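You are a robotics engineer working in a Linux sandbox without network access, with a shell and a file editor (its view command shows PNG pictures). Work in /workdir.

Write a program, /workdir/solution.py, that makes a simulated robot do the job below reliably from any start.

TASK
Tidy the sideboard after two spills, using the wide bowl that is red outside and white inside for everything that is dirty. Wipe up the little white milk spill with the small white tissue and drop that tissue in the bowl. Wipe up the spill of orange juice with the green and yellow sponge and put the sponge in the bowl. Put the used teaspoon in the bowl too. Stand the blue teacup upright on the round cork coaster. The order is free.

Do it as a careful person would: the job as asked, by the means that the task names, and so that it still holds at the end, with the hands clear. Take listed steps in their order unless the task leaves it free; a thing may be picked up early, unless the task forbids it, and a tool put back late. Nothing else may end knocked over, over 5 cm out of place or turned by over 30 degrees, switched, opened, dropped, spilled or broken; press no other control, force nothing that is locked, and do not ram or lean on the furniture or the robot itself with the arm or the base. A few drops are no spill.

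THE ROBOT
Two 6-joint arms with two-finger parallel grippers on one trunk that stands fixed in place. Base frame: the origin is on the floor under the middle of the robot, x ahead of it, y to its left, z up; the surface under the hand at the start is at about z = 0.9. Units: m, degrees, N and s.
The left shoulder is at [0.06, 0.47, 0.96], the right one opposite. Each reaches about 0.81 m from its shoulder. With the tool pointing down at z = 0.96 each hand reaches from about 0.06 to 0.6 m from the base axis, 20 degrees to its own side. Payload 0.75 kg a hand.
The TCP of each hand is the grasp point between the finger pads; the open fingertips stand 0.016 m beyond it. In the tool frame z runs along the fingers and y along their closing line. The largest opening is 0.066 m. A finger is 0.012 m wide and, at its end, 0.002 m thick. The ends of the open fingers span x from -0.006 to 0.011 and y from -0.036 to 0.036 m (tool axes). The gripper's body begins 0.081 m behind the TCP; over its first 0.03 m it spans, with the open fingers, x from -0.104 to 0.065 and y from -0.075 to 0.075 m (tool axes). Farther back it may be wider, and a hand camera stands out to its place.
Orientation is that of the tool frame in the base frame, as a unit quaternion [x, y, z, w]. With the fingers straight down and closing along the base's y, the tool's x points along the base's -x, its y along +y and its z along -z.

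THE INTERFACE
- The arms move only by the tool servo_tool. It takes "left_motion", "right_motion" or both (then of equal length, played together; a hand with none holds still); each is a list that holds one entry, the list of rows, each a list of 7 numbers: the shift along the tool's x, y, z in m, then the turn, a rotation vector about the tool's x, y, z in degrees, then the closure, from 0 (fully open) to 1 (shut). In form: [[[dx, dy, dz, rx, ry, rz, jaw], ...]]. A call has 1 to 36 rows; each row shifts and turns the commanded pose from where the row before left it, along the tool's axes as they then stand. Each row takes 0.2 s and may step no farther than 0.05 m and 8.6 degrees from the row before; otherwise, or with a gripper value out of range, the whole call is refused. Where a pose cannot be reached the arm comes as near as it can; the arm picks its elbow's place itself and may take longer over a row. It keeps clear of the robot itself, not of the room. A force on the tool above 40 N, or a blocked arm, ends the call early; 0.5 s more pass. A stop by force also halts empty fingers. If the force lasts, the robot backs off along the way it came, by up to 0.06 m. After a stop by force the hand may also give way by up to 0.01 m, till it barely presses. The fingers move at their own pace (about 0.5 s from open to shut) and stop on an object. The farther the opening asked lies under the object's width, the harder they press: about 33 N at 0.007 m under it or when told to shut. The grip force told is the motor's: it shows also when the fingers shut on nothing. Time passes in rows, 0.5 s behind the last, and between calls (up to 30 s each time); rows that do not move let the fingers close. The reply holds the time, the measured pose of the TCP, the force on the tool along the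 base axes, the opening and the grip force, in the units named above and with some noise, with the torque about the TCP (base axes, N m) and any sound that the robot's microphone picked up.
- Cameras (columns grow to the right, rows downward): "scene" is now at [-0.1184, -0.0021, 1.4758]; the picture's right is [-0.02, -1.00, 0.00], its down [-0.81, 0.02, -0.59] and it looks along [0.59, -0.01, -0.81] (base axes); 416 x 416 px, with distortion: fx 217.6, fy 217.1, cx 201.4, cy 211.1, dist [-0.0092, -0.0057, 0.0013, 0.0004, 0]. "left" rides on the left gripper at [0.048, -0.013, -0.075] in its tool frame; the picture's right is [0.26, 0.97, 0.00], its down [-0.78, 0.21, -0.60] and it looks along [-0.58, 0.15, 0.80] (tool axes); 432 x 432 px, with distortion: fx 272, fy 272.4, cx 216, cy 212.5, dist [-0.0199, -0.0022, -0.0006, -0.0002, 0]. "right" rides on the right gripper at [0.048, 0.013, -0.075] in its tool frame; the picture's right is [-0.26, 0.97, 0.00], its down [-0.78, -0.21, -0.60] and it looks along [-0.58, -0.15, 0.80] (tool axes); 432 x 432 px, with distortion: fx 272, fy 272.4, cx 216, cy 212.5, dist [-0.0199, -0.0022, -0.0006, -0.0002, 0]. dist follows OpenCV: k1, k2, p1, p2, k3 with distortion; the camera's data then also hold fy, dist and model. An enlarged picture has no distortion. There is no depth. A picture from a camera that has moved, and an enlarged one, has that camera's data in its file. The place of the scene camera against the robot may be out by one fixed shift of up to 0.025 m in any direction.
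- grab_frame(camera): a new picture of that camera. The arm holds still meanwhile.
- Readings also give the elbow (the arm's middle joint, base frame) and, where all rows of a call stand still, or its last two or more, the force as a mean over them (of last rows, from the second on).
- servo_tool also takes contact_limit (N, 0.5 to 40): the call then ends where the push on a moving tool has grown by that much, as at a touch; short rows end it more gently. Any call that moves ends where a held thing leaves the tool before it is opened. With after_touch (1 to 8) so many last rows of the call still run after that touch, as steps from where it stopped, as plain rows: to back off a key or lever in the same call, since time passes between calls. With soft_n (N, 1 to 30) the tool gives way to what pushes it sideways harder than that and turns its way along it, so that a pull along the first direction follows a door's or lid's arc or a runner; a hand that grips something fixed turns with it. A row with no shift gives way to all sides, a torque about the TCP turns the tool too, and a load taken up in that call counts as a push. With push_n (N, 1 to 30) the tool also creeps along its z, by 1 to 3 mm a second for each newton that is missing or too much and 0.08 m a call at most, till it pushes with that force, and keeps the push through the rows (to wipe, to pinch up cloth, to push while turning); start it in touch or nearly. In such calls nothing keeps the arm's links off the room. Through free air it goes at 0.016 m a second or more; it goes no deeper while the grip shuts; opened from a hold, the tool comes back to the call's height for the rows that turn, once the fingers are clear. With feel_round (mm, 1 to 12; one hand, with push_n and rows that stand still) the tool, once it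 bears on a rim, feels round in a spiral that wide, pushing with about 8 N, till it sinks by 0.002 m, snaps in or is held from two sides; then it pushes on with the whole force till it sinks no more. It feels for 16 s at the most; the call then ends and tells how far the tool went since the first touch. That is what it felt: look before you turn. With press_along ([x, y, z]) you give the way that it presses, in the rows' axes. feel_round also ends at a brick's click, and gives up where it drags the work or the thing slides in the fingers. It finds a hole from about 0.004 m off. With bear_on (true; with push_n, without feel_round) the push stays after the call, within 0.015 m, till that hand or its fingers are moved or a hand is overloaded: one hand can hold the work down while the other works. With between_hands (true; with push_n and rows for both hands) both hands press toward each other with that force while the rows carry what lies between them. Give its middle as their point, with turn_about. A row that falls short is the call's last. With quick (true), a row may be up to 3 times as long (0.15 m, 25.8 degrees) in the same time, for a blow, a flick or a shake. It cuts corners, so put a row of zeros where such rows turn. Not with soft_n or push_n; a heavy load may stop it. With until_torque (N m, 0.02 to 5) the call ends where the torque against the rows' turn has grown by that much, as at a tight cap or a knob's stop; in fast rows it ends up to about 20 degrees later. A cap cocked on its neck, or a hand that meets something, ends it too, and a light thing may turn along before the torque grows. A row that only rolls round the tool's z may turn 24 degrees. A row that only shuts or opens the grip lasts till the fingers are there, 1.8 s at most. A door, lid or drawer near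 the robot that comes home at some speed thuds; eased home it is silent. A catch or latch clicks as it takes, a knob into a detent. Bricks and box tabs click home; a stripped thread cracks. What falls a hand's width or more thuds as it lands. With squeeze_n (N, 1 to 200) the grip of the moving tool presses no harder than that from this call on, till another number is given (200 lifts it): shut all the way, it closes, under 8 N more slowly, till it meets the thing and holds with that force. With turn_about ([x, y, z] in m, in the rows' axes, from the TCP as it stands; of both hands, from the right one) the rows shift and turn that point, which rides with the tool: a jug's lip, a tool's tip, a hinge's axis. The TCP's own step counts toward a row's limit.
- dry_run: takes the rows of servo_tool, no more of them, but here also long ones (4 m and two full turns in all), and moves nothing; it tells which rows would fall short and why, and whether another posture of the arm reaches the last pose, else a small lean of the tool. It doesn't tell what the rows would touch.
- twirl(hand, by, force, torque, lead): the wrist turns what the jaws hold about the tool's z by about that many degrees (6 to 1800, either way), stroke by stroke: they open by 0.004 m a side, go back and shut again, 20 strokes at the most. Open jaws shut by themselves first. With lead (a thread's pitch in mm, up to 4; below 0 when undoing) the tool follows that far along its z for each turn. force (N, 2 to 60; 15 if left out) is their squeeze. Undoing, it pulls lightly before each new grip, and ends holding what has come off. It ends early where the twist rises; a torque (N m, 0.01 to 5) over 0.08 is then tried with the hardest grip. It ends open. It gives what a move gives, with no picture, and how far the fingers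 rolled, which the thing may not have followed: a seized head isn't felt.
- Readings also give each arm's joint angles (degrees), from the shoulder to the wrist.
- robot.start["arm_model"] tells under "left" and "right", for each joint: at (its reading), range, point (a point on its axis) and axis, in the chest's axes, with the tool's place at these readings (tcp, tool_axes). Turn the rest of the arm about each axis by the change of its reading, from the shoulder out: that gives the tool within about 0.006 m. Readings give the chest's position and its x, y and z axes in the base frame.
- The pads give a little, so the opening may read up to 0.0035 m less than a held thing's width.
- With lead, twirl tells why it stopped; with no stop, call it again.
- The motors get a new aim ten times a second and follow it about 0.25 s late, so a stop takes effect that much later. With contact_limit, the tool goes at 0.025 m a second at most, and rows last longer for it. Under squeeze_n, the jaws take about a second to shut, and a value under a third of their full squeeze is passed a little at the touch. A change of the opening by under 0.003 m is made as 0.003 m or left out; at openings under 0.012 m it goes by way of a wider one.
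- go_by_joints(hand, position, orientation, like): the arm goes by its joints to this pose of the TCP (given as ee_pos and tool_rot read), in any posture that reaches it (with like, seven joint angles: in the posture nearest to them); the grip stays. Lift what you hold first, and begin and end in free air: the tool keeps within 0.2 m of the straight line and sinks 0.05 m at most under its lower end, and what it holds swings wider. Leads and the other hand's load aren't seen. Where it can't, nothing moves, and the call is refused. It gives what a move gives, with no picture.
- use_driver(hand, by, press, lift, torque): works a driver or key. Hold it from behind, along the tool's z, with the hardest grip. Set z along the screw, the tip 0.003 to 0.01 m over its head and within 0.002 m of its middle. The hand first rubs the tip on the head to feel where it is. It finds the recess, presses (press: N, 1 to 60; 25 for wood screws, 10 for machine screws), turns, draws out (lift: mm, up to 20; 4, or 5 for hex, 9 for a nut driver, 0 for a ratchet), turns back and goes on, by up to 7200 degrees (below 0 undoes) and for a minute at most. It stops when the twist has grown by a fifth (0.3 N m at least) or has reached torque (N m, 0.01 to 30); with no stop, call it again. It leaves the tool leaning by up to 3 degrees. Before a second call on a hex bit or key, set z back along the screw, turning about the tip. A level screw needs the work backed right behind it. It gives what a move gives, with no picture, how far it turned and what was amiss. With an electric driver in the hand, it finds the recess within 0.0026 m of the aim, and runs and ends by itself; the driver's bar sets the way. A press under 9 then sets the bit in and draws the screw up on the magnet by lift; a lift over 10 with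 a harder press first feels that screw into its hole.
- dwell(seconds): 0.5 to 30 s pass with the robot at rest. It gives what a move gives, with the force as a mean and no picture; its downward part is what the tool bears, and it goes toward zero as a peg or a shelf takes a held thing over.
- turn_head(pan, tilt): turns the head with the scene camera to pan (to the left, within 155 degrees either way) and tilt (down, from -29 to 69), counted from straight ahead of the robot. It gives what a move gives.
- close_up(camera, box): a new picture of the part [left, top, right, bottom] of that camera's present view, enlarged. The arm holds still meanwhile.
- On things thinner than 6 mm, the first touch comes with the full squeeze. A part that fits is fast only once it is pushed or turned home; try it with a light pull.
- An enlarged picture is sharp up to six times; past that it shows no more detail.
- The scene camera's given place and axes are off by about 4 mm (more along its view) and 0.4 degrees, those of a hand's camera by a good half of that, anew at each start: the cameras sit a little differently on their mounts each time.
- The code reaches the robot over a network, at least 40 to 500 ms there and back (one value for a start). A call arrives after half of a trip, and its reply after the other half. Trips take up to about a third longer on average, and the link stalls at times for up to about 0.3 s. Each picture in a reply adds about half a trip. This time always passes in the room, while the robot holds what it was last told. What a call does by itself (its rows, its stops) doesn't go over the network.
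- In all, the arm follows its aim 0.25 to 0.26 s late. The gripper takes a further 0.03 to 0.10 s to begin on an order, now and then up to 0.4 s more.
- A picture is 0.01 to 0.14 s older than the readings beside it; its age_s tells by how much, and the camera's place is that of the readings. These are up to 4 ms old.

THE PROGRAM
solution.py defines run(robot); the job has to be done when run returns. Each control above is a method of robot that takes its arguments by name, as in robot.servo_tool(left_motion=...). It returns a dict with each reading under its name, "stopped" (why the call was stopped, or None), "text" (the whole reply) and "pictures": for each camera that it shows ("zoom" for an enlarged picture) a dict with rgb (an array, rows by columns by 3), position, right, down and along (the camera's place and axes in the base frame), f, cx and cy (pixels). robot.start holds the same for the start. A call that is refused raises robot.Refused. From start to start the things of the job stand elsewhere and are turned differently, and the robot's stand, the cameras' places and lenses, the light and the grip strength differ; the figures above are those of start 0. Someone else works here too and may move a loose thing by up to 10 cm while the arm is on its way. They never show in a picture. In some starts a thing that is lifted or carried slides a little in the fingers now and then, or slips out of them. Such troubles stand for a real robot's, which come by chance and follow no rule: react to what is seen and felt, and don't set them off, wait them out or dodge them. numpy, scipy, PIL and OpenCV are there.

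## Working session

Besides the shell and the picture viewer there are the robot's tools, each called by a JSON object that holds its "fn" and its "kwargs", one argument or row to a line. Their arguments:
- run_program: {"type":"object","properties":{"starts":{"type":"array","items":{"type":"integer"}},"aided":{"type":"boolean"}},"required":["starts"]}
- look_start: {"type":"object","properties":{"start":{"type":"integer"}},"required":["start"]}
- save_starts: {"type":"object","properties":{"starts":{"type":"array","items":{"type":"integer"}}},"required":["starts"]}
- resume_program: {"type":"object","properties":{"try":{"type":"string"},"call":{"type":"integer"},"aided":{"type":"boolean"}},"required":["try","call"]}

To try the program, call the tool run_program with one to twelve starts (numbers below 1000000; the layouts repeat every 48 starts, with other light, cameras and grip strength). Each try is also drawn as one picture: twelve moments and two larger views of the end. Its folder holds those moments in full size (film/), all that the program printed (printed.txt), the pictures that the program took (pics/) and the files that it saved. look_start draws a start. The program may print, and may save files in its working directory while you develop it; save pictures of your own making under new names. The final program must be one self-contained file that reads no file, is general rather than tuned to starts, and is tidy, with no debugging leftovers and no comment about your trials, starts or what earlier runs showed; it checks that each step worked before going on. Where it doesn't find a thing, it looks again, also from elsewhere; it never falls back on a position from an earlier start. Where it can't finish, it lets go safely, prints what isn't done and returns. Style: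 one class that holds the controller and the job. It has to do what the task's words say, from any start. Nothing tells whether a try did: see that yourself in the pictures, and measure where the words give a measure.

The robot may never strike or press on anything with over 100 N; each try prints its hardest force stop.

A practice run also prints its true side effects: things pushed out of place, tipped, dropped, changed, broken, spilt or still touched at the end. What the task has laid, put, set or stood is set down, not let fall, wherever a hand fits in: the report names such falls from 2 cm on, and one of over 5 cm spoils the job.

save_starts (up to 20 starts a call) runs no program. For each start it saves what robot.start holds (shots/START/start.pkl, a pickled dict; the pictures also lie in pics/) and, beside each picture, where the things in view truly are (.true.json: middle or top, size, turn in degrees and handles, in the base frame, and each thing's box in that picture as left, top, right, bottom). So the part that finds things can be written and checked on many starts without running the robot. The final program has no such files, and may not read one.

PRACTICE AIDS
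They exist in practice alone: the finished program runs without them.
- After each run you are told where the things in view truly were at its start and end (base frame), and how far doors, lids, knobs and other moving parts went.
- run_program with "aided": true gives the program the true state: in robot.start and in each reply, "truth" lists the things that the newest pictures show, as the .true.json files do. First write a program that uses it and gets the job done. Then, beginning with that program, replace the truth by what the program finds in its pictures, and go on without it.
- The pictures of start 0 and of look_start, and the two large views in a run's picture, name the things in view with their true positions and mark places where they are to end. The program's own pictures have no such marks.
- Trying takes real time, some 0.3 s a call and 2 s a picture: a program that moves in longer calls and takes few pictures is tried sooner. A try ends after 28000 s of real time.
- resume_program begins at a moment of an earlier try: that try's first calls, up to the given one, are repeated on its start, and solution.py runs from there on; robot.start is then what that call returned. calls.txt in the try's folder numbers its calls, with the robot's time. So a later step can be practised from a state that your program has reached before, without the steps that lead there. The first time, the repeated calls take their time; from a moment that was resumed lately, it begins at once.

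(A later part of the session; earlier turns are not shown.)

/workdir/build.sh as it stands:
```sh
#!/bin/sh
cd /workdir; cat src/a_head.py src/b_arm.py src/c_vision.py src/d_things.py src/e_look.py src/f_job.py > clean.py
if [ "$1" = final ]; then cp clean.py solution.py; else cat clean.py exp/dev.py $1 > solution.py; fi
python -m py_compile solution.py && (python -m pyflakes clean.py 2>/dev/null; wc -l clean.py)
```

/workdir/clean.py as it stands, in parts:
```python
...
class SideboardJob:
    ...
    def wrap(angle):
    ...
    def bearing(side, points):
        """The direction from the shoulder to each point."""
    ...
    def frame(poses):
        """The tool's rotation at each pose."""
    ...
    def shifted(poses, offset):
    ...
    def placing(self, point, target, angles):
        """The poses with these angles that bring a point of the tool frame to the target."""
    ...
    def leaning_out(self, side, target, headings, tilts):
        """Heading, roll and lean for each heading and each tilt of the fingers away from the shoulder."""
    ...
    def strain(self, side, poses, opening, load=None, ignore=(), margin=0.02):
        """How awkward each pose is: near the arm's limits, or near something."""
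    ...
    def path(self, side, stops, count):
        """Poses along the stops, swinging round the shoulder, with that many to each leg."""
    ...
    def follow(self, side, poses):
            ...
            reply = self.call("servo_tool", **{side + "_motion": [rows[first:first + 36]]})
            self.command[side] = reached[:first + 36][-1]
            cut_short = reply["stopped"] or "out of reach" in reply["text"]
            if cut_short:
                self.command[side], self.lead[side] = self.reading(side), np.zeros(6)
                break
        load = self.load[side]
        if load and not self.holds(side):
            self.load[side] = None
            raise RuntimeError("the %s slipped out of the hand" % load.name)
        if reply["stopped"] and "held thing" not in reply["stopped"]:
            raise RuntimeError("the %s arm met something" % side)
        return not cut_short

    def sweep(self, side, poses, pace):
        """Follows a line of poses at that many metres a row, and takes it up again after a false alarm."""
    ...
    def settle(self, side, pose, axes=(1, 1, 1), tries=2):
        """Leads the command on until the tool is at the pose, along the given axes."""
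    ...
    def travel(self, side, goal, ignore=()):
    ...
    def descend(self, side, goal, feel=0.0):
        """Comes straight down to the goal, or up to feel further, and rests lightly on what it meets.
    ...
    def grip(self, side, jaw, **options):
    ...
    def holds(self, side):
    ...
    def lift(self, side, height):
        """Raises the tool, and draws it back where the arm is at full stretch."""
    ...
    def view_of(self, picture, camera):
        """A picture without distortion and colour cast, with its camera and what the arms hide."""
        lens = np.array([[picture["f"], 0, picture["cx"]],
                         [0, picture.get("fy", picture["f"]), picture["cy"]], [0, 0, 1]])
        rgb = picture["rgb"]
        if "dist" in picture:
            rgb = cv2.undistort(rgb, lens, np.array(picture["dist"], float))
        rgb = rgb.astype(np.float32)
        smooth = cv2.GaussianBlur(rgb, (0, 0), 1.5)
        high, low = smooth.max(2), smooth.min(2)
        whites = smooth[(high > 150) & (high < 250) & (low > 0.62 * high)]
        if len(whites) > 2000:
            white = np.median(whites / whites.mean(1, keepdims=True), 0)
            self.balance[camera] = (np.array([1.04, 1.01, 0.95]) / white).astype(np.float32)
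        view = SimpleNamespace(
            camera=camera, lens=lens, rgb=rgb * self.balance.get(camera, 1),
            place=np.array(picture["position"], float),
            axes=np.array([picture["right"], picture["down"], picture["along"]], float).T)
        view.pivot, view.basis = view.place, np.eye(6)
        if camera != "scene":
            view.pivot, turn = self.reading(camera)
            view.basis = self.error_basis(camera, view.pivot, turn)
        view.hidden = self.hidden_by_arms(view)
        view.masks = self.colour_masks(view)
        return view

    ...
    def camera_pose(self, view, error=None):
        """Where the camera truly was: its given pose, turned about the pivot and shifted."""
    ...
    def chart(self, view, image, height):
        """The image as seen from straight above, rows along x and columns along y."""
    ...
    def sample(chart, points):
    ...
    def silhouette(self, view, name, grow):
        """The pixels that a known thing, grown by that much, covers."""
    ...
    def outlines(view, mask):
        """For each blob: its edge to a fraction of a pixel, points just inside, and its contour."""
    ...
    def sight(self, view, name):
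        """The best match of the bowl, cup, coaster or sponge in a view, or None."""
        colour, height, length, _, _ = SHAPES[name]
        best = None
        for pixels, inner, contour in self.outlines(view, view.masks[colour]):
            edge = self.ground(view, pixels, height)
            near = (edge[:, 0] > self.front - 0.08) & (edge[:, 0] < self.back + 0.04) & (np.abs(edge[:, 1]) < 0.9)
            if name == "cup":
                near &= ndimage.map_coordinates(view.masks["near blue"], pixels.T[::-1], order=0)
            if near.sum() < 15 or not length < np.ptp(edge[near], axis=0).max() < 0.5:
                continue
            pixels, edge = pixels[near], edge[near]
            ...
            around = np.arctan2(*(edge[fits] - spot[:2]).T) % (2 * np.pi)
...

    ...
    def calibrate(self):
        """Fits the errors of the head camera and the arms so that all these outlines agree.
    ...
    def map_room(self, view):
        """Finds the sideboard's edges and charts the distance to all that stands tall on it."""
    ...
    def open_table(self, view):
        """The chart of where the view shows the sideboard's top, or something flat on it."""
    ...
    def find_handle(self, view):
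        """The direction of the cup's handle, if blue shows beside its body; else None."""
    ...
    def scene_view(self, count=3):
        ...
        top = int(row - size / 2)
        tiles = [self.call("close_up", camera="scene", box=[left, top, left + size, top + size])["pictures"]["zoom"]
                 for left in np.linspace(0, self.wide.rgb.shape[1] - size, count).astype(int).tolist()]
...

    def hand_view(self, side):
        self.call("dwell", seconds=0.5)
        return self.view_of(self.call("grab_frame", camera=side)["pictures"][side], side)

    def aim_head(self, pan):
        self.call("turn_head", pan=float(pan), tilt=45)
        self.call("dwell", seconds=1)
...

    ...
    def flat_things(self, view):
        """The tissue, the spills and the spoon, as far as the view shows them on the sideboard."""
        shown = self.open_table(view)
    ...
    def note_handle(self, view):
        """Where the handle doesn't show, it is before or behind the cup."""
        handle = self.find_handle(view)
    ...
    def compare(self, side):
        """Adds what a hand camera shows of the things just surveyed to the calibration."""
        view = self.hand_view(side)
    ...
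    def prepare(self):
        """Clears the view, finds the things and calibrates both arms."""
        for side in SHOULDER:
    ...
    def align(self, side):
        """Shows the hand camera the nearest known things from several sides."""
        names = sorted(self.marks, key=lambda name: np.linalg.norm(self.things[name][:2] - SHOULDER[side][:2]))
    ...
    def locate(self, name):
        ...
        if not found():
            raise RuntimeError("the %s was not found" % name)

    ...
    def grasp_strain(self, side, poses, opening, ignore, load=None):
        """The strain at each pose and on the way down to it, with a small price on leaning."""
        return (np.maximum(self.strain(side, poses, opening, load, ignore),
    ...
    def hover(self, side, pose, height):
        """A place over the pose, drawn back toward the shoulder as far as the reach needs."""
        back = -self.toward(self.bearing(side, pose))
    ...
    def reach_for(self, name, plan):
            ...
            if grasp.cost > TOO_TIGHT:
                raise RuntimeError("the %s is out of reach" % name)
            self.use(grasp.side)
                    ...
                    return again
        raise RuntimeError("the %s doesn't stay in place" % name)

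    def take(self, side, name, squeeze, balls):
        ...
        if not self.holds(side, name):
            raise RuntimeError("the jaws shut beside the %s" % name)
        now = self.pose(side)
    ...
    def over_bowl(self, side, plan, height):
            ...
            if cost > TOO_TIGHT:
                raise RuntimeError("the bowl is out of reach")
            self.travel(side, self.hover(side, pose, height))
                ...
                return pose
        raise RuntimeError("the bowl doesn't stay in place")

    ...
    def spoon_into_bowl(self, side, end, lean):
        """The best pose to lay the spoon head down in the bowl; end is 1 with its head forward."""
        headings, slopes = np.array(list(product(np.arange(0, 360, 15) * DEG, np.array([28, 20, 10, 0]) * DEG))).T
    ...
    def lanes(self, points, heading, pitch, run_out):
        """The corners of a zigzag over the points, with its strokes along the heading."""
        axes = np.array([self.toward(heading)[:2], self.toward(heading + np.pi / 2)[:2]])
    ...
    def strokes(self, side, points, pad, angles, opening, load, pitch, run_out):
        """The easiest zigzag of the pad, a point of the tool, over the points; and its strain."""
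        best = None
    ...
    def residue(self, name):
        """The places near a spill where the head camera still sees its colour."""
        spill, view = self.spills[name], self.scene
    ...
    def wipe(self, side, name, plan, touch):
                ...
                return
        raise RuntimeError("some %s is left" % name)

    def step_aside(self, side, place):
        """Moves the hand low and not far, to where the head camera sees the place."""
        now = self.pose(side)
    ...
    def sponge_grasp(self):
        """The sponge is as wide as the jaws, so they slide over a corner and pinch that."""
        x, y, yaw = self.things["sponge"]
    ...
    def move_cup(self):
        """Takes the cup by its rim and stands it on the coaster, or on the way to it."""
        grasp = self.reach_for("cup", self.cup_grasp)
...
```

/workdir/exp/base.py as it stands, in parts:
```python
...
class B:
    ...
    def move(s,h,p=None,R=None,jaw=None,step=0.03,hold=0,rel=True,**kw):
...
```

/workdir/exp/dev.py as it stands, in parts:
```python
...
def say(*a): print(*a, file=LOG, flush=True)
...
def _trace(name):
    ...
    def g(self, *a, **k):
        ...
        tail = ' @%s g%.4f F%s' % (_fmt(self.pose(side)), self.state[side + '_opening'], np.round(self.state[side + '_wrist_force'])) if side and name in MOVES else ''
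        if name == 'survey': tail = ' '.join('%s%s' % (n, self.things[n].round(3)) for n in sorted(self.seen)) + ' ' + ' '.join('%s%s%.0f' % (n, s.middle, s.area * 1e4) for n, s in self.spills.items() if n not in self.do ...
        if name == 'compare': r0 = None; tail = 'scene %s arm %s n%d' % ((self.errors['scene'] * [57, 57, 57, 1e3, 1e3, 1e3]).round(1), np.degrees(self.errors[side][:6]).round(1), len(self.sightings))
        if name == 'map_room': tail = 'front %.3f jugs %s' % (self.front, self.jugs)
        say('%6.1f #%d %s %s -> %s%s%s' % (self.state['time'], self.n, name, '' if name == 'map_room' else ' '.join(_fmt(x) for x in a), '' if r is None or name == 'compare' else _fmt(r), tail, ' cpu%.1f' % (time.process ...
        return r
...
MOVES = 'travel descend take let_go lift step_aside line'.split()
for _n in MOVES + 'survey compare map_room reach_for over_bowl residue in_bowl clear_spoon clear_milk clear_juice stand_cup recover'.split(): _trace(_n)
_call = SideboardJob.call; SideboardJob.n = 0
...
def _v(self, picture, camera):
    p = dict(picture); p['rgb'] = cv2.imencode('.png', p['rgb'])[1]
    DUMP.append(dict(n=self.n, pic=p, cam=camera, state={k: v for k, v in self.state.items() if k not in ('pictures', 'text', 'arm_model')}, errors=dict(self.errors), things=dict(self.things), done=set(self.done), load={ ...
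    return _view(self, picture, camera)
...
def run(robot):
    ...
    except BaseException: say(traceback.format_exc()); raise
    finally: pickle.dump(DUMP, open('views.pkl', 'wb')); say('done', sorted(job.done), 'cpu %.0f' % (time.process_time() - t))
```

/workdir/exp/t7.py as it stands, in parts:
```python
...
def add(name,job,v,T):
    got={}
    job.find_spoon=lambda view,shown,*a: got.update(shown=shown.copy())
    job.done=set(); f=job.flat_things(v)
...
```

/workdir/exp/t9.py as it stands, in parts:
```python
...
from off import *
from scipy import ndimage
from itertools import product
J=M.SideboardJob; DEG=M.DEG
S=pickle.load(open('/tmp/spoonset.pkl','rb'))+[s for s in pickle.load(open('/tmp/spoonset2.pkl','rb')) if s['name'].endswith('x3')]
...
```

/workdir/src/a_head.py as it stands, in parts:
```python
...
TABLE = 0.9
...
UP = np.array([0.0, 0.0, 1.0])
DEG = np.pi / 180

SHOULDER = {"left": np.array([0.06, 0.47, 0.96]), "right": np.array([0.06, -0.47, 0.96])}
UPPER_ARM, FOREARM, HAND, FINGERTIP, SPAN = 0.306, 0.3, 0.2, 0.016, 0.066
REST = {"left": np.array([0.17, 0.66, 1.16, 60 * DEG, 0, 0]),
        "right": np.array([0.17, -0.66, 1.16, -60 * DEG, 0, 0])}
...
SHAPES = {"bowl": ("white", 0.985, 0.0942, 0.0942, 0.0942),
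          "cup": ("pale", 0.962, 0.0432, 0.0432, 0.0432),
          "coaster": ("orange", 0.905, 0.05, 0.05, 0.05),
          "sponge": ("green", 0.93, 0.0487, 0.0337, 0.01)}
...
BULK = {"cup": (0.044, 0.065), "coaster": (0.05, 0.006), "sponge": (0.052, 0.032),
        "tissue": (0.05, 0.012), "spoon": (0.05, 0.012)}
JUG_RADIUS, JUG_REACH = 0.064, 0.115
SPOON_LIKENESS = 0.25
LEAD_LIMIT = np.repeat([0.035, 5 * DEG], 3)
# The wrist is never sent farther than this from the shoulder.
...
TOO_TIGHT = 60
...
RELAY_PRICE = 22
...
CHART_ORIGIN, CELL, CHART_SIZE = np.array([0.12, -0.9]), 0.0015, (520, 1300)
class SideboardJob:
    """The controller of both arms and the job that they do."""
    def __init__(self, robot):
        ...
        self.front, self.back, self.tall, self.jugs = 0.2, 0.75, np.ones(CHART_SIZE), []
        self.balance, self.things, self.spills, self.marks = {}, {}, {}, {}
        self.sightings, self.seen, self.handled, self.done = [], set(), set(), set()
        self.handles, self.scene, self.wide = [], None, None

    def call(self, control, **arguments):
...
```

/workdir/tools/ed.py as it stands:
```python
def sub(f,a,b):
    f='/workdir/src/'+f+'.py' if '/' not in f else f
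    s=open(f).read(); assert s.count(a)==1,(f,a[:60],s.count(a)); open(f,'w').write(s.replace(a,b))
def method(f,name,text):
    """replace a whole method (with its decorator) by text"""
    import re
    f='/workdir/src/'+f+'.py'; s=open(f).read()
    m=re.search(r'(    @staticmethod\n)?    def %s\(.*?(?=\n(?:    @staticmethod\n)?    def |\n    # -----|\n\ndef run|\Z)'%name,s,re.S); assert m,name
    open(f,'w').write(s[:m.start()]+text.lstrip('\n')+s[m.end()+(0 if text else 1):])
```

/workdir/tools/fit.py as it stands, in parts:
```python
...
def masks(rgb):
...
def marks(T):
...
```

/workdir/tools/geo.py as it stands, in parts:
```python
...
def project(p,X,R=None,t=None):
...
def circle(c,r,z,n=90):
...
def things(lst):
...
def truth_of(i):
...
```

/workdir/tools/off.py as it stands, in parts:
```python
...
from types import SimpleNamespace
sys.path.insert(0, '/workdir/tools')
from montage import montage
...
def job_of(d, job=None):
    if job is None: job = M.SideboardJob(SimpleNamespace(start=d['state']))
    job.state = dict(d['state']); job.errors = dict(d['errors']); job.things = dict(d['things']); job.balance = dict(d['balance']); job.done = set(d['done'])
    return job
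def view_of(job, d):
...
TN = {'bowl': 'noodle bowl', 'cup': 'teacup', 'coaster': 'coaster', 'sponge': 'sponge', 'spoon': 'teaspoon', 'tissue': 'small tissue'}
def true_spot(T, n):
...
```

```bash
cd /workdir; cat > src/e_look.py <<'E'

    # ------------------------------------------------------------------ looking

    def aim_head(self, pan):
        self.call("turn_head", pan=float(pan), tilt=45)
        self.call("dwell", seconds=1)
        self.wide = self.view_of(self.call("grab_frame", camera="scene")["pictures"]["scene"], "scene")
        self.map_room(self.wide)

    def scene_view(self):
        """Three enlarged pictures of the head camera, joined to one strip across the sideboard."""
        step = self.wide.rgb.shape[1] // 3
        top = int(self.project(self.wide, [self.front + 0.25, 0, TABLE + 0.02])[0, 1] - step / 2)
        boxes = [[left, top, left + step + 2, top + step + 2] for left in (0, 2 * step, step)]
        tiles = [self.call("close_up", camera="scene", box=box)["pictures"]["zoom"] for box in boxes]
        height, width = tiles[-1]["rgb"].shape[:2]
        strip = dict(tiles[-1], cx=tiles[-1]["cx"] + width, rgb=np.zeros((height, 3 * width, 3), np.uint8))
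        for tile in tiles:
            scale = strip["f"] / tile["f"]
            warp = np.float32([[scale, 0, strip["cx"] - scale * tile["cx"]],
                               [0, scale, strip["cy"] - scale * tile["cy"]]])
            cv2.warpAffine(tile["rgb"], warp, (3 * width, height), strip["rgb"], borderMode=cv2.BORDER_TRANSPARENT)
        return self.view_of(strip, "scene")

    def hand_view(self, side):
        self.call("dwell", seconds=0.5)
        return self.view_of(self.call("grab_frame", camera=side)["pictures"][side], side)

    def survey(self):
        """Looks with the head camera and notes where the things with a known outline are."""
        self.scene = self.scene_view()
        self.note_shapes(self.scene)

    def overview(self):
        """Takes the empty hands out of the way and notes where everything is."""
        for side in SHOULDER:
            if not self.load[side]:
                self.rest(side)
        self.survey()
        self.note_flat(self.scene)

    def note_shapes(self, view, names=tuple(SHAPES)):
        """Notes which of these things a view shows, and keeps the outlines that help to calibrate."""
        for name in names:
            self.seen.pop(name, None)
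            sighting = not any(load and load.name == name for load in self.load.values()) and self.sight(view, name)
            if not sighting:
                continue
            moved = self.apart(sighting.spot, self.things.get(name, np.full(2, np.inf)))
            self.things[name], self.seen[name] = sighting.spot, sighting.cover
            if name == "cup" and (moved > 0.015 or len(self.handles) != 1):
                self.note_handle(view)
            if view.camera == "scene" and name not in self.handled and (moved > 0.003 or name not in self.marks):
                sighting.mark = self.marks[name] = "%s %d" % (name, len(self.sightings))
                self.sightings.append(sighting)

    def note_handle(self, view):
        """Where the handle doesn't show, it is before or behind the cup."""
        handle = self.find_handle(view)
        behind = np.arctan2(*(self.things["cup"][:2] - self.camera_pose(view)[0][:2])[::-1])
        self.handles = [behind, behind + np.pi] if handle is None else [handle]

    def flat_things(self, view):
        """The tissue, the spills and the spoon, as far as the view shows them on the sideboard."""
        shown = self.open_table(view)
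        whites = [patch for patch in self.patches(view, "white", shown) if patch.crisp > 0.55]
        tissue = next((p for p in whites if p.radius > 0.012 and p.area > 0.001 and p.mottle > 0.02), None)
        found = {"tissue": tissue}
        for name, patches in (("milk", whites), ("juice", self.patches(view, "orange", shown))):
            found[name] = next((p for p in patches if p is not tissue and p.radius > 0.009
                                and p.mottle < 0.045 and p.whole > 0.5), None)
        for patch in filter(None, found.values()):
            shown &= patch.distance > 0.004
        return dict(found, spoon=self.find_spoon(view, shown))

    def note_flat(self, view, names=("tissue", "spoon", "milk", "juice")):
        found = self.flat_things(view)
        for name in names:
            thing = found[name]
            self.seen.pop(name, None)
            if thing and name in BULK:
                self.things[name], self.seen[name] = np.r_[thing.middle, thing.yaw if name == "spoon" else 0], 1.0
            elif thing and (name not in self.spills or thing.area > self.spills[name].area):
                self.spills[name] = thing

    def still_there(self, name, spot, view):
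        """Whether the head camera or this view of a hand shows the thing at that spot."""
        if name in SHAPES:
            by_head = name in self.seen
            self.note_shapes(view, [name])
            return (by_head or name in self.seen) and self.apart(self.things[name], spot) < 0.02
        for view in (view, self.scene):
            shown = self.open_table(view)
            if name == "spoon":
                spoon = self.find_spoon(view, shown, spot)
                if spoon and self.apart(spoon.middle, spot) < 0.01:
                    return True
            else:
                ring = self.circle(spot, 0.025, TABLE)
                ring = ring[self.sample(shown, ring)]
                if len(ring) > 12 and self.sample(self.chart(view, view.masks["white"], TABLE), ring).mean() > 0.9:
                    return True
        return False

    def compare(self, side):
        """Adds what a hand camera shows of the things just surveyed to the calibration."""
        view = self.hand_view(side)
        for name in sorted(set(self.seen) & set(self.marks) - self.handled):
            sighting = self.sight(view, name)
            if sighting and self.apart(sighting.spot, self.things[name]) < 0.06:
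                sighting.mark = self.marks[name]
                self.sightings.append(sighting)
        self.calibrate()
        self.note_shapes(self.scene)
        return view

    def look_at(self, side, place, heading, distance):
        """Goes to the easiest pose near that heading from which the hand camera sees the place, if any."""
        target = np.r_[place[:2], TABLE + 0.03]
        angles = self.leaning_out(side, target, heading + np.arange(-30, 31, 15) * DEG, np.arange(0, 46, 9) * DEG)
        poses = np.concatenate([self.placing([0.048 - 0.5 * far, 0, 0.86 * far - 0.075], target, angles)
                                for far in (distance, distance - 0.04)])
        cost = (self.strain(side, poses, SPAN, margin=0.05) + 10 * np.abs(poses[:, 3] - heading)
                + 400 * np.maximum(TABLE + 0.16 - poses[:, 2], 0))
        if cost.min() < TOO_TIGHT:
            self.use(side, SPAN)
            self.travel(side, poses[cost.argmin()])
        return cost.min() < TOO_TIGHT

    def prepare(self):
        """Clears the view, finds the things and calibrates both arms."""
        for side in SHOULDER:
            self.jaw[side] = 0.0
            now = self.pose(side)
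            inward = np.r_[SHOULDER[side][:2] + 0.22 * self.toward(self.bearing(side, now))[:2], 1.17, now[3:]]
            self.sweep(side, self.path(side, [now, inward, REST[side]], 12), 0.04)
        for pan in (0, 20, -20):
            self.aim_head(pan)
            bowl = self.sight(self.scene_view(), "bowl")
            if bowl:
                self.aim_head(np.arctan2(bowl.spot[1], 0.6) / DEG)
                break
        self.overview()
        for side in SHOULDER:
            self.align(side)
        self.map_room(self.wide)
        self.spills.clear()
        self.overview()

    def align(self, side):
        """Shows the hand camera the nearest known things from several sides."""
        names = sorted(self.marks, key=lambda name: self.apart(self.things[name], SHOULDER[side]))
        for name, swing, distance in zip(names[:2] * 2, (0, 25, -45, -25), (0.3, 0.38, 0.36, 0.3)):
            heading = self.bearing(side, self.things[name]) - swing * DEG * np.sign(SHOULDER[side][1])
            if self.look_at(side, self.things[name], heading, distance):
                self.survey()
                self.compare(side)

    def locate(self, name):
        """Looks for a thing or a spill with the hand cameras, where the head camera doesn't show it."""
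        places = [(self.back - 0.13, y) for y in (0.0, 0.15, -0.15, 0.3, -0.3)]
        places += [(self.front + 0.12, y) for y in (0.3, -0.3)]
        while name not in self.seen and name not in self.spills:
            if not places:
                raise RuntimeError("the %s was not found" % name)
            place = places.pop(0)
            side = "left" if place[1] >= 0 else "right"
            if self.look_at(side, place, self.bearing(side, place), 0.34):
                (self.note_shapes if name in SHAPES else self.note_flat)(self.hand_view(side), [name])

    def use(self, side, opening):
        """Gets the other arm out of the way, and has these jaws open so wide with their next move."""
        self.rest("right" if side == "left" else "left")
        self.jaw[side] = 1 - opening / SPAN
E
cat > src/f_job.py <<'E'

    # ------------------------------------------------------------------ taking and putting

    def grasp_strain(self, side, poses, opening, ignore, load=None):
        """The strain at each pose and on the way down to it, with a small price on leaning."""
        return (np.maximum(self.strain(side, poses, opening, load, ignore),
                           self.strain(side, self.shifted(poses, 0.045 * UP), opening, load, ignore))
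                + 4 * (poses[:, 4:] ** 2).sum(1))

    def hover(self, side, pose, height):
        """A place over the pose, drawn back toward the shoulder as far as the reach needs."""
        back = -self.toward(self.bearing(side, pose))
        ways = np.array([self.shifted(pose, height * UP + k * back) for k in (0, 0.02, 0.04, 0.07)])
        return ways[(self.strain(side, ways, SPAN / 2, self.load[side]) + np.arange(4)).argmin()]

    @staticmethod
    def easiest(name, options):
        """Of the ways to handle a thing, the one whose stages strain least."""
        best = min(options, key=lambda option: sum(option.costs) + max(option.costs))
        if max(best.costs) > TOO_TIGHT:
            raise RuntimeError("the %s is out of reach" % name)
        return best

    def reach_for(self, name, plan):
        """Goes just over a thing by the grasp that plan gives, and plans anew if the thing has moved."""
        before = np.full(2, np.inf)
        for _ in range(4):
            self.locate(name)
            spot, grasp = self.things[name], self.easiest(name, plan())
            self.use(grasp.side, SPAN)
            self.travel(grasp.side, self.hover(grasp.side, grasp.pose, 0.11))
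            self.survey()
            if self.still_there(name, spot, self.compare(grasp.side)) or self.apart(spot, before) < 0.01:
                grasp = self.easiest(name, plan())
                self.handled.add(name)
                self.use(grasp.side, grasp.opening)
                self.travel(grasp.side, self.shifted(grasp.pose, 0.05 * UP), (name,))
                return grasp
            before = spot
            self.overview()
        raise RuntimeError("the %s doesn't stay in place" % name)

    def load_of(self, name, pose, balls):
        """A thing taken at this pose; the balls cover it, in the base frame."""
        balls = np.array(balls, float)
        balls[:, :3] = self.frame(pose).inv().apply(balls[:, :3] - pose[:3])
        return SimpleNamespace(name=name, balls=balls, pose=pose)

    def take(self, side, name, squeeze, balls):
        """Shuts the jaws on a thing and lifts it."""
        self.grip(side, 1.0, squeeze_n=squeeze)
        self.grip(side, 1.0)
        if not self.holds(side):
            raise RuntimeError("the jaws shut beside the %s" % name)
        self.load[side] = self.load_of(name, self.pose(side), balls)
        self.binned.discard(name)
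        del self.things[name]
        self.lift(side, 0.05)

    def unload(self, side):
        """Notes that the hand is empty, and whether its load has gone into the bowl."""
        load, self.load[side] = self.load[side], None
        if load and self.apart(self.pose(side), self.things["bowl"]) < 0.075:
            self.binned.add(load.name)

    def let_go(self, side, opening, back=0.0):
        """Opens the jaws, draws them back along the fingers and leaves upward."""
        self.unload(side)
        self.grip(side, 1 - opening / SPAN, squeeze_n=200)
        if back:
            self.line(side, self.shifted(self.pose(side), self.frame(self.pose(side)).apply(-back * UP)), 0.008)
        self.lift(side, 0.09)

    def into_bowl(self, side, plan, height, opening):
        """Carries the load to the pose in the bowl that plan gives, wherever the bowl is by then."""
        for _ in range(4):
            bowl = self.things["bowl"]
            pose, cost = plan()
            if cost > TOO_TIGHT:
                raise RuntimeError("the bowl is out of reach")
            self.travel(side, self.hover(side, pose, height))
            self.survey()
            if "bowl" not in self.seen:
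                self.note_shapes(self.hand_view(side), ["bowl"])
            if self.apart(self.things["bowl"], bowl) < 0.008:
                self.line(side, self.shifted(pose, 0.5 * height * UP))
                self.descend(side, pose)
                self.let_go(side, opening, 0.025)
                return
        raise RuntimeError("the bowl doesn't stay in place")

    # ------------------------------------------------------------------ the spoon

    def spoon_into_bowl(self, side, end, lean):
        """The best pose to lay the spoon head down in the bowl; end is 1 with its head forward."""
        headings, rolls, slopes = self.grid(range(0, 360, 15), range(-45, 46, 15), (28, 20, 10, 0))
        middles = np.r_[self.things["bowl"][:2], TABLE + 0.062] - end * 0.06 * self.toward(headings) * np.sin(slopes)[:, None]
        middles[:, 2] += 0.02 * (1 - slopes / slopes.max())
        poses = np.c_[middles, headings, rolls, lean - end * slopes]
        cost = self.grasp_strain(side, poses, 0.02, ()) + 25 * (slopes.max() - slopes) + 15 * rolls ** 2
        return poses[cost.argmin()], cost.min()

    def spoon_grasps(self):
        """Jaws that stand askew to the handle turn it straight as they shut."""
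        x, y, yaw = self.things["spoon"]
        skews, rolls = self.grid(range(-54, 55, 9), (0, -12, 12))
        for side, end, lean in product(SHOULDER, (1, -1), np.arange(-20, 51, 10) * DEG):
            angles = np.c_[yaw + (end < 0) * np.pi + skews, rolls, np.full_like(skews, lean)]
            poses = self.placing([0, 0, FINGERTIP - 0.003], [x, y, TABLE + 0.003 + 0.007 * abs(np.sin(lean))], angles)
            poses[:, 2] += 0.025 * np.abs(rolls)
            cost = self.grasp_strain(side, poses, 0.05, ("spoon",)) + 25 * skews ** 2 + 300 * rolls ** 2
            best = cost.argmin()
            yield SimpleNamespace(side=side, end=end, opening=0.042 + 0.02 * abs(skews[best]), pose=poses[best],
                                  costs=[cost[best], self.spoon_into_bowl(side, end, lean)[1]])

    def clear_spoon(self):
        grasp = self.reach_for("spoon", self.spoon_grasps)
        side, along = grasp.side, self.toward(grasp.pose[3])
        self.descend(side, grasp.pose, feel=0.012)
        middle = np.r_[self.pose(side)[:2], TABLE + 0.008]
        self.take(side, "spoon", 200, [[*middle + k * along, 0.014] for k in (-0.06, -0.03, 0.03, 0.06)])
        self.into_bowl(side, lambda: self.spoon_into_bowl(side, grasp.end, grasp.pose[5]), 0.11, 0.022)

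    # ------------------------------------------------------------------ wiping

    def lanes(self, points, heading, pitch, run_out):
        """The corners of a zigzag over the points, with its strokes along the heading."""
        axes = np.array([self.toward(heading)[:2], self.toward(heading + np.pi / 2)[:2]])
        low, high = (points @ axes.T).min(0), (points @ axes.T).max(0)
        count = int((high[1] - low[1]) / pitch) + 1
        offsets = (low[1] + high[1]) / 2 + pitch * (np.arange(count) - (count - 1) / 2)
        ends = [low[0] - run_out, high[0] + run_out]
        return np.array([[end, offset] for k, offset in enumerate(offsets) for end in ends[::(-1) ** k]]) @ axes

    def strokes(self, side, points, pad, angles, load, ignore, pitch, run_out):
        """The easiest zigzag of the pad, a point of the tool, over the points; and its strain."""
        best = None
        for heading in self.bearing(side, points.mean(0)) + np.array([90, 0, 45, 135]) * DEG:
            corners = self.lanes(points, heading, pitch, run_out)
            poses = np.array([self.placing(pad, np.r_[corner, TABLE], angles) for corner in corners])
            cost = self.grasp_strain(side, poses.reshape(-1, 6), 0.005, ignore, load).reshape(len(corners), -1).max(0)
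            cost += 40 * angles[:, 1] ** 2
            if best is None or cost.min() < best[1] - 2:
                best = poses[:, cost.argmin()], cost.min()
        return best

    def residue(self, name):
        """The places near a spill where the head camera still sees its colour."""
        spill, view = self.spills[name], self.scene
        rgb = cv2.GaussianBlur(self.chart(view, view.rgb, TABLE), (0, 0), 0.8)
        ground = cv2.medianBlur(np.uint8(np.clip(rgb, 0, 255)), 81).astype(np.float32)
        tint = spill.colour - ground
        share = ((rgb - ground) * tint).sum(2) / ((tint ** 2).sum(2) + 1)
        off = np.linalg.norm(rgb - ground - share[..., None] * tint, axis=2) / (np.linalg.norm(tint, axis=2) + 1)
        points = self.places((share > 0.5) & (off < 0.25) & self.open_table(view) & ~spill.glare)
        return points[np.linalg.norm(points - spill.middle, axis=1) < 0.08]

    def wipe(self, side, name, plan, touch):
        """Wipes a spill with what the hand holds, harder each round, until none of it is left.

        With touch the strokes keep to the height where the hand felt the top; else to the planned one.
        """
        points = self.spills[name].points
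        for depth in (0.002, 0.005, 0.008, 0.008):
            poses, cost = plan(points)
            if cost > TOO_TIGHT:
                raise RuntimeError("the %s is out of reach" % name)
            self.travel(side, self.shifted(poses[0], 0.05 * UP))
            self.descend(side, poses[0], feel=0.012 * touch)
            poses[:, 2] = (self.pose(side)[2] if touch else poses[0, 2] + 0.002) - depth
            for pose in [*poses[1:], *poses[-2::-1]]:
                self.line(side, pose, 0.01)
                self.settle(side, pose, (0, 0, 1 - touch), 1)
            self.lift(side, 0.06)
            self.step_aside(side, self.spills[name].middle)
            self.survey()
            points = self.residue(name)
            if len(points) * CELL ** 2 < 2e-5:
                self.wiped.add(name)
                return
        raise RuntimeError("some %s is left" % name)

    def step_aside(self, side, place):
        """Moves the hand low and not far, to where the head camera sees the place."""
        now = self.pose(side)
        poses = np.array([self.shifted(now, far * self.toward(way) + rise * UP) for far, way, rise
                          in product((0.13, 0.17), np.arange(0, 360, 20) * DEG, (0, 0.04, 0.09))])
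        centres, radii = self.balls(side, poses, 0.01, self.load[side])
        sight = self.camera_pose(self.scene)[0] - np.r_[place, TABLE]
        aside = np.linalg.norm(np.cross(centres - np.r_[place, TABLE], sight / np.linalg.norm(sight)), axis=2)
        cost = (self.strain(side, poses, 0.01, self.load[side], margin=0.03) + 60 * (poses[:, 2] - now[2])
                + 1000 * np.maximum(0.085 - (aside - radii).min(1), 0)
                + 600 * np.maximum(self.front + 0.09 - poses[:, 0], 0))
        self.travel(side, poses[cost.argmin()])

    # ------------------------------------------------------------------ the tissue and the milk

    def tissue_strokes(self, side, points):
        middle = points.mean(0)
        headings = self.bearing(side, middle) + np.arange(-60, 61, 15) * DEG
        angles = self.leaning_out(side, middle, headings, np.arange(0, 56, 5) * DEG)
        return self.strokes(side, points, [0, 0, FINGERTIP + 0.002], angles, None, ("tissue",), 0.016, 0.02)

    def tissue_into_bowl(self, side):
        bowl = np.r_[self.things["bowl"][:2], TABLE + 0.075]
        angles = self.leaning_out(side, bowl, np.arange(0, 360, 20) * DEG, np.arange(0, 61, 5) * DEG)
        poses = self.placing([0, 0, FINGERTIP + 0.01], bowl, angles)
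        cost = self.grasp_strain(side, poses, 0.04, ()) + np.abs(self.wrap(poses[:, 3] - self.bearing(side, bowl)))
        return poses[cost.argmin()], cost.min()

    def tissue_grasps(self):
        angles = self.grid(range(0, 360, 15), [0], range(0, 46, 5)).T
        poses = self.placing([0, 0, FINGERTIP], np.r_[self.things["tissue"][:2], TABLE], angles)
        poses[:, 2] += 0.007 * np.sin(poses[:, 5])
        for side in SHOULDER:
            cost = (self.grasp_strain(side, poses, 0.05, ("tissue",))
                    + np.abs(self.wrap(poses[:, 3] - self.bearing(side, poses))))
            costs = [cost.min(), self.tissue_into_bowl(side)[1]]
            if "milk" not in self.wiped:
                costs.append(self.tissue_strokes(side, self.spills["milk"].points)[1])
            yield SimpleNamespace(side=side, opening=0.05, pose=poses[cost.argmin()], costs=costs)

    def clear_milk(self):
        self.locate("milk")
        grasp = self.reach_for("tissue", self.tissue_grasps)
        side = grasp.side
        self.descend(side, grasp.pose, feel=0.012)
        self.line(side, self.shifted(self.pose(side), -0.012 * UP))
        self.take(side, "tissue", 200, [[*self.things["tissue"][:2], TABLE - 0.01, 0.04]])
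        if "milk" not in self.wiped:
            self.wipe(side, "milk", lambda points: self.tissue_strokes(side, points), touch=True)
        self.into_bowl(side, lambda: self.tissue_into_bowl(side), 0.1, 0.05)

    # ------------------------------------------------------------------ the sponge and the juice

    def sponge_balls(self):
        return [[*self.things["sponge"][:2], TABLE + 0.016, 0.045]]

    def sponge_strokes(self, side, points, load, end):
        """The sponge dips at its free end, so that it meets the top before the fingers do."""
        angles = self.grid(range(0, 360, 15), [0], [load.pose[5] / DEG - 15 * end]).T
        pad = load.balls[0, :3] + self.frame(load.pose).inv().apply(-0.0125 * UP)
        return self.strokes(side, points, pad, angles, load, ("sponge",), 0.035, 0.015)

    def sponge_into_bowl(self, side, load, end):
        headings, rolls, dips = self.grid(range(0, 360, 15), range(-45, 46, 15), range(-30, 46, 15))
        angles = np.c_[headings, rolls, load.pose[5] - end * dips]
        poses = self.placing(load.balls[0, :3], np.r_[self.things["bowl"][:2], TABLE + 0.064], angles)
        poses = np.concatenate([self.shifted(poses, rise * UP) for rise in (0, 0.008, 0.016)])
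        cost = (self.grasp_strain(side, poses, 0.05, ()) + np.tile(20 * ((dips - 15 * DEG) ** 2 + rolls ** 2), 3)
                + np.repeat([0, 4, 12], len(dips)))
        return poses[cost.argmin()], cost.min()

    def corner_grasp(self, side, end, lean, long, short):
        """The sponge is as wide as the jaws, so they slide over a corner and pinch that."""
        x, y, yaw = self.things["sponge"]
        long, short = long * self.toward(yaw), short * self.toward(yaw + np.pi / 2)
        out = (long + short) / np.sqrt(2)
        corner = np.array([x, y, TABLE + 0.005 + 0.007 * np.sin(lean)]) + 0.048 * long + 0.0325 * short
        pose = np.r_[corner - 0.003 * out + FINGERTIP * np.cos(lean) * UP,
                     np.arctan2(out[1], out[0]) + (end > 0) * np.pi, 0, lean]
        inside = self.shifted(pose, -0.031 * out)
        wet = min((np.linalg.norm(spill.points - pose[:2], axis=1).min()
                   for name, spill in self.spills.items() if name not in self.wiped), default=1)
        cost = (self.grasp_strain(side, np.array([pose, inside]), SPAN, ("sponge",)).max() + 20 * lean + 2 * (end < 0)
                + 150 * max(0.05 - wet, 0) + 300 * max(self.front + 0.04 - pose[0], 0))
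        return SimpleNamespace(side=side, end=end, opening=SPAN, pose=pose, inside=inside, costs=[cost])

    def sponge_grasps(self):
        for side, end, lean in product(SHOULDER, (1, -1), np.arange(0, 41, 10) * DEG):
            corners = (self.corner_grasp(side, end, lean, *corner) for corner in product((1, -1), repeat=2))
            grasp = min(corners, key=lambda option: option.costs)
            if grasp.costs[0] < TOO_TIGHT:
                load = self.load_of("sponge", grasp.inside, self.sponge_balls())
                grasp.costs.append(self.sponge_into_bowl(side, load, end)[1])
                if "juice" not in self.wiped:
                    grasp.costs.append(self.sponge_strokes(side, self.spills["juice"].points, load, end)[1])
            yield grasp

    def clear_juice(self):
        self.locate("juice")
        grasp = self.reach_for("sponge", self.sponge_grasps)
        side = grasp.side
        self.descend(side, grasp.pose)
        self.line(side, grasp.inside, 0.006)
        self.settle(side, grasp.inside)
        self.take(side, "sponge", 200, self.sponge_balls())
        load = self.load[side]
        if "juice" not in self.wiped:
            self.wipe(side, "juice", lambda points: self.sponge_strokes(side, points, load, grasp.end), touch=False)
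        self.into_bowl(side, lambda: self.sponge_into_bowl(side, load, grasp.end), 0.09, SPAN)

    # ------------------------------------------------------------------ the cup

    def rim_poses(self, grip, place, ignore, load=None):
        """Poses that pinch the rim of a cup at this place, all round it, and the strain of each.

        A grip is the arm, the side of the tool that the cup is on (1 is left), and the lean.
        """
        side, hand, lean = grip
        points = place + 0.05 * UP - hand * 0.04 * self.toward(COMPASS + np.pi / 2)
        poses = np.c_[points, COMPASS, np.tile([hand * 8 * DEG, lean], (len(COMPASS), 1))]
        turned = np.abs(self.wrap(COMPASS - self.bearing(side, place)))
        return poses, self.grasp_strain(side, poses, 0.04, ignore, load) + 10 * lean ** 2 + turned

    def cup_balls(self, place, turn=0.0):
        handles = [[*place + 0.045 * UP + 0.057 * self.toward(handle + turn), 0.014] for handle in self.handles]
        return np.array([[*place + 0.035 * UP, 0.04], *handles])

    def cup_crowding(self, place, turn):
        balls = self.cup_balls(place, turn)
        gaps = np.array(list(self.gaps(balls[:, :3], balls[:, 3], ("cup", "handle", "coaster"))))
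        return (np.maximum(0.015 - gaps[:, 1:], 0) / 0.003).max(initial=0) ** 2

    def cup_place(self):
        return np.r_[self.things["cup"][:2], TABLE + 0.006 * (self.apart(self.things["cup"], self.things["coaster"]) < 0.04)]

    def cup_grasps(self):
        """The grasps that bring the cup to the coaster, or to a free spot for the other arm."""
        grips = list(product(SHOULDER, (1, -1), np.arange(0, 51, 10) * DEG))
        coaster, away = np.r_[self.things["coaster"][:2], TABLE + 0.006], ("cup", "handle", "coaster")
        picks = {grip: self.rim_poses(grip, self.cup_place(), ("cup", "coaster")) for grip in grips}
        puts = {grip: self.rim_poses(grip, coaster, away)[1] for grip in grips}
        crowding = circulant([self.cup_crowding(coaster, turn) for turn in COMPASS])

        def way(grip, onward, relay=None, rest=()):
            poses, costs = picks[grip]
            best = (costs + onward).argmin()
            return SimpleNamespace(side=grip[0], grip=grip, opening=0.04, pose=poses[best], relay=relay,
                                   costs=[costs[best], onward[best], *rest])

        ways = [way(grip, (crowding + puts[grip][:, None]).min(0)) for grip in grips]
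        firsts = [grip for grip in grips if picks[grip][1].min() < TOO_TIGHT]
        seconds = [grip for grip in grips if puts[grip].min() < TOO_TIGHT]
        if seconds and min(sum(direct.costs) for direct in ways) > RELAY_PRICE:
            for x, y in product(np.arange(self.front + 0.09, self.back - 0.09, 0.04), np.arange(-0.2, 0.21, 0.04)):
                spot = np.array([x, y, TABLE])
                if min(gap.min() for gap in self.gaps(spot + [[0, 0, 0.01], [0, 0, 0.055]], 0.045, away[:2])) > 0.02:
                    there = {grip: self.rim_poses(grip, spot, away)[1].min() for grip in set(firsts + seconds)}
                    rest = min(([there[grip], puts[grip].min(), RELAY_PRICE] for grip in seconds), key=sum)
                    ways += [way(grip, np.full(len(COMPASS), there[grip]), spot, rest) for grip in firsts]
        return ways

    def move_cup(self):
        """Takes the cup by its rim and stands it on the coaster, or on the way to it."""
        self.locate("coaster")
        grasp = self.reach_for("cup", self.cup_grasps)
        side = grasp.side
        self.descend(side, grasp.pose)
        self.take(side, "cup", 25, self.cup_balls(self.cup_place()))
        for _ in range(4):
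            place = np.r_[self.things["coaster"][:2], TABLE + 0.006] if grasp.relay is None else grasp.relay
            poses, cost = self.rim_poses(grasp.grip, place, ("coaster",))
            cost += [self.cup_crowding(place, heading - grasp.pose[3]) for heading in COMPASS]
            if cost.min() > 1.5 * TOO_TIGHT:
                raise RuntimeError("the coaster is out of reach")
            self.travel(side, self.shifted(poses[cost.argmin()], 0.04 * UP), ("coaster",))
            self.survey()
            if grasp.relay is not None or self.apart(self.things["coaster"], place) < 0.015:
                break
        self.descend(side, poses[cost.argmin()], feel=0.02)
        self.things["cup"], self.handles = place * [1, 1, 0], []
        self.let_go(side, 0.04)

    # ------------------------------------------------------------------ the job

    def finished(self, name):
        """Whether the last overview shows this thing's part of the job as done."""
        if name == "cup":
            return (self.seen.get("cup", 0) > 0.75 and "coaster" in self.things
                    and self.apart(self.things["cup"], self.things["coaster"]) < 0.018)
        if name == "sponge":
            if "juice" not in self.wiped:
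                return False
            colours = self.scene.masks["green"] | self.scene.masks["yellow"]
            points = self.places(self.chart(self.scene, colours, SHAPES["bowl"][1]) > 0.5)
            return (np.linalg.norm(points - self.things["bowl"][:2], axis=1) < 0.086).sum() * CELL ** 2 > 0.002
        return name in self.binned and name not in self.seen and (name == "spoon" or "milk" in self.wiped)

    def recover(self):
        """Puts what a hand still holds back where it was taken, and lifts the hands clear."""
        for side in SHOULDER:
            load = self.load[side]
            if load:
                if self.pose(side)[2] < load.pose[2] + 0.03:
                    self.lift(side, 0.04)
                self.travel(side, self.shifted(load.pose, 0.05 * UP), ("coaster",))
                self.descend(side, load.pose, feel=0.01)
            if self.pose(side)[2] < TABLE + 0.15:
                self.let_go(side, max(SPAN * (1 - self.jaw[side]), 0.04))

    def attempt(self, name, step):
        """Tries a step, gets out of any trouble that it runs into, and looks at what came of it."""
        self.troubles[name] = "it didn't end as it should"
        for action in (step, self.recover, self.recover, self.overview):
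            try:
                action()
            except (RuntimeError, self.robot.Refused) as trouble:
                self.troubles[name] = trouble

    def run(self):
        steps = {"spoon": self.clear_spoon, "tissue": self.clear_milk, "sponge": self.clear_juice, "cup": self.move_cup}
        self.prepare()
        for _, name, _ in product(range(3), steps, range(3)):
            if not self.finished(name):
                self.attempt(name, steps[name])
        for name in {"milk", "juice"} - self.wiped:
            print("Not done: the %s is not wiped up." % name)
        for name in steps:
            if not self.finished(name):
                print("Not done: the %s is not in its place, as %s." % (name, self.troubles.get(name, "it was moved")))


def run(robot):
    SideboardJob(robot).run()
E
cat > /tmp/e2.py <<'E'
import sys; sys.path.insert(0,'/workdir/tools')
from ed import *
sub('a_head','from scipy import ndimage\n','from scipy import ndimage\nfrom scipy.linalg import circulant\n')
sub('a_head','DEG = np.pi / 180\n','DEG = np.pi / 180\nCOMPASS = np.arange(0, 360, 10) * DEG\n')
sub('a_head','SPOON_LIKENESS = 0.25\n','# How well a place must match a spoon: to find one, and to confirm one that was found there.\nSPOON_FOUND, SPOON_CONFIRMED = 0.32, 0.26\n')
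sub('a_head','''        self.balance, self.things, self.spills, self.marks = {}, {}, {}, {}
        self.sightings, self.seen, self.handled, self.done = [], set(), set(), set()
        self.handles, self.scene, self.wide = [], None, None
''','''        self.whites, self.scene, self.wide = {}, None, None
        self.things, self.seen, self.spills, self.handles = {}, {}, {}, []
        self.sightings, self.marks = [], {}
        self.handled, self.wiped, self.binned, self.troubles = set(), set(), set(), {}
''')
method('b_arm','toward','''
    @staticmethod
    def toward(heading):
        return np.stack([np.cos(heading), np.sin(heading), np.zeros_like(heading, float)], -1)

    @staticmethod
    def apart(first, second):
        """The distance of two places, seen from above."""
        return np.linalg.norm(np.subtract(first[:2], second[:2]))

    @staticmethod
    def grid(*degrees):
        """All combinations of these angles in radians, one row for each kind of angle."""
        return np.array(list(product(*degrees))).T * DEG
''')
sub('b_arm','''            self.load[side] = None
            raise RuntimeError("the %s slipped''','''            self.unload(side)
            raise RuntimeError("the %s slipped''')
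sub('c_vision','''        if len(whites) > 2000:
            white = np.median(whites / whites.mean(1, keepdims=True), 0)
            self.balance[camera] = (np.array([1.04, 1.01, 0.95]) / white).astype(np.float32)
        view = SimpleNamespace(
            camera=camera, lens=lens, rgb=rgb * self.balance.get(camera, 1),
''','''        if len(whites) > self.whites.get(camera, (2000,))[0]:
            self.whites[camera] = len(whites), np.median(whites / whites.mean(1, keepdims=True), 0)
        view = SimpleNamespace(
            camera=camera, lens=lens, rgb=rgb * np.float32(WHITE / self.whites.get(camera, (0, WHITE))[1]),
''')
sub('a_head','JUG_RADIUS, JUG_REACH','# White things in the warm light of the room, with no colour cast.\nWHITE = np.array([1.04, 1.01, 0.95])\nJUG_RADIUS, JUG_REACH')
sub('c_vision','''        best = None
        for pixels, inner, contour in self.outlines(view, view.masks[colour]):
''','''        mask, best = view.masks[colour], None
        if name == "coaster":
            mask = mask & ~self.silhouette(view, "bowl", -0.002)
        for pixels, inner, contour in self.outlines(view, mask):
''')
method('d_things','find_spoon','''
    def find_spoon(self, view, shown, near=None):
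        """The spoon is a glinting oval with a thin, long handle that slopes down from its neck."""
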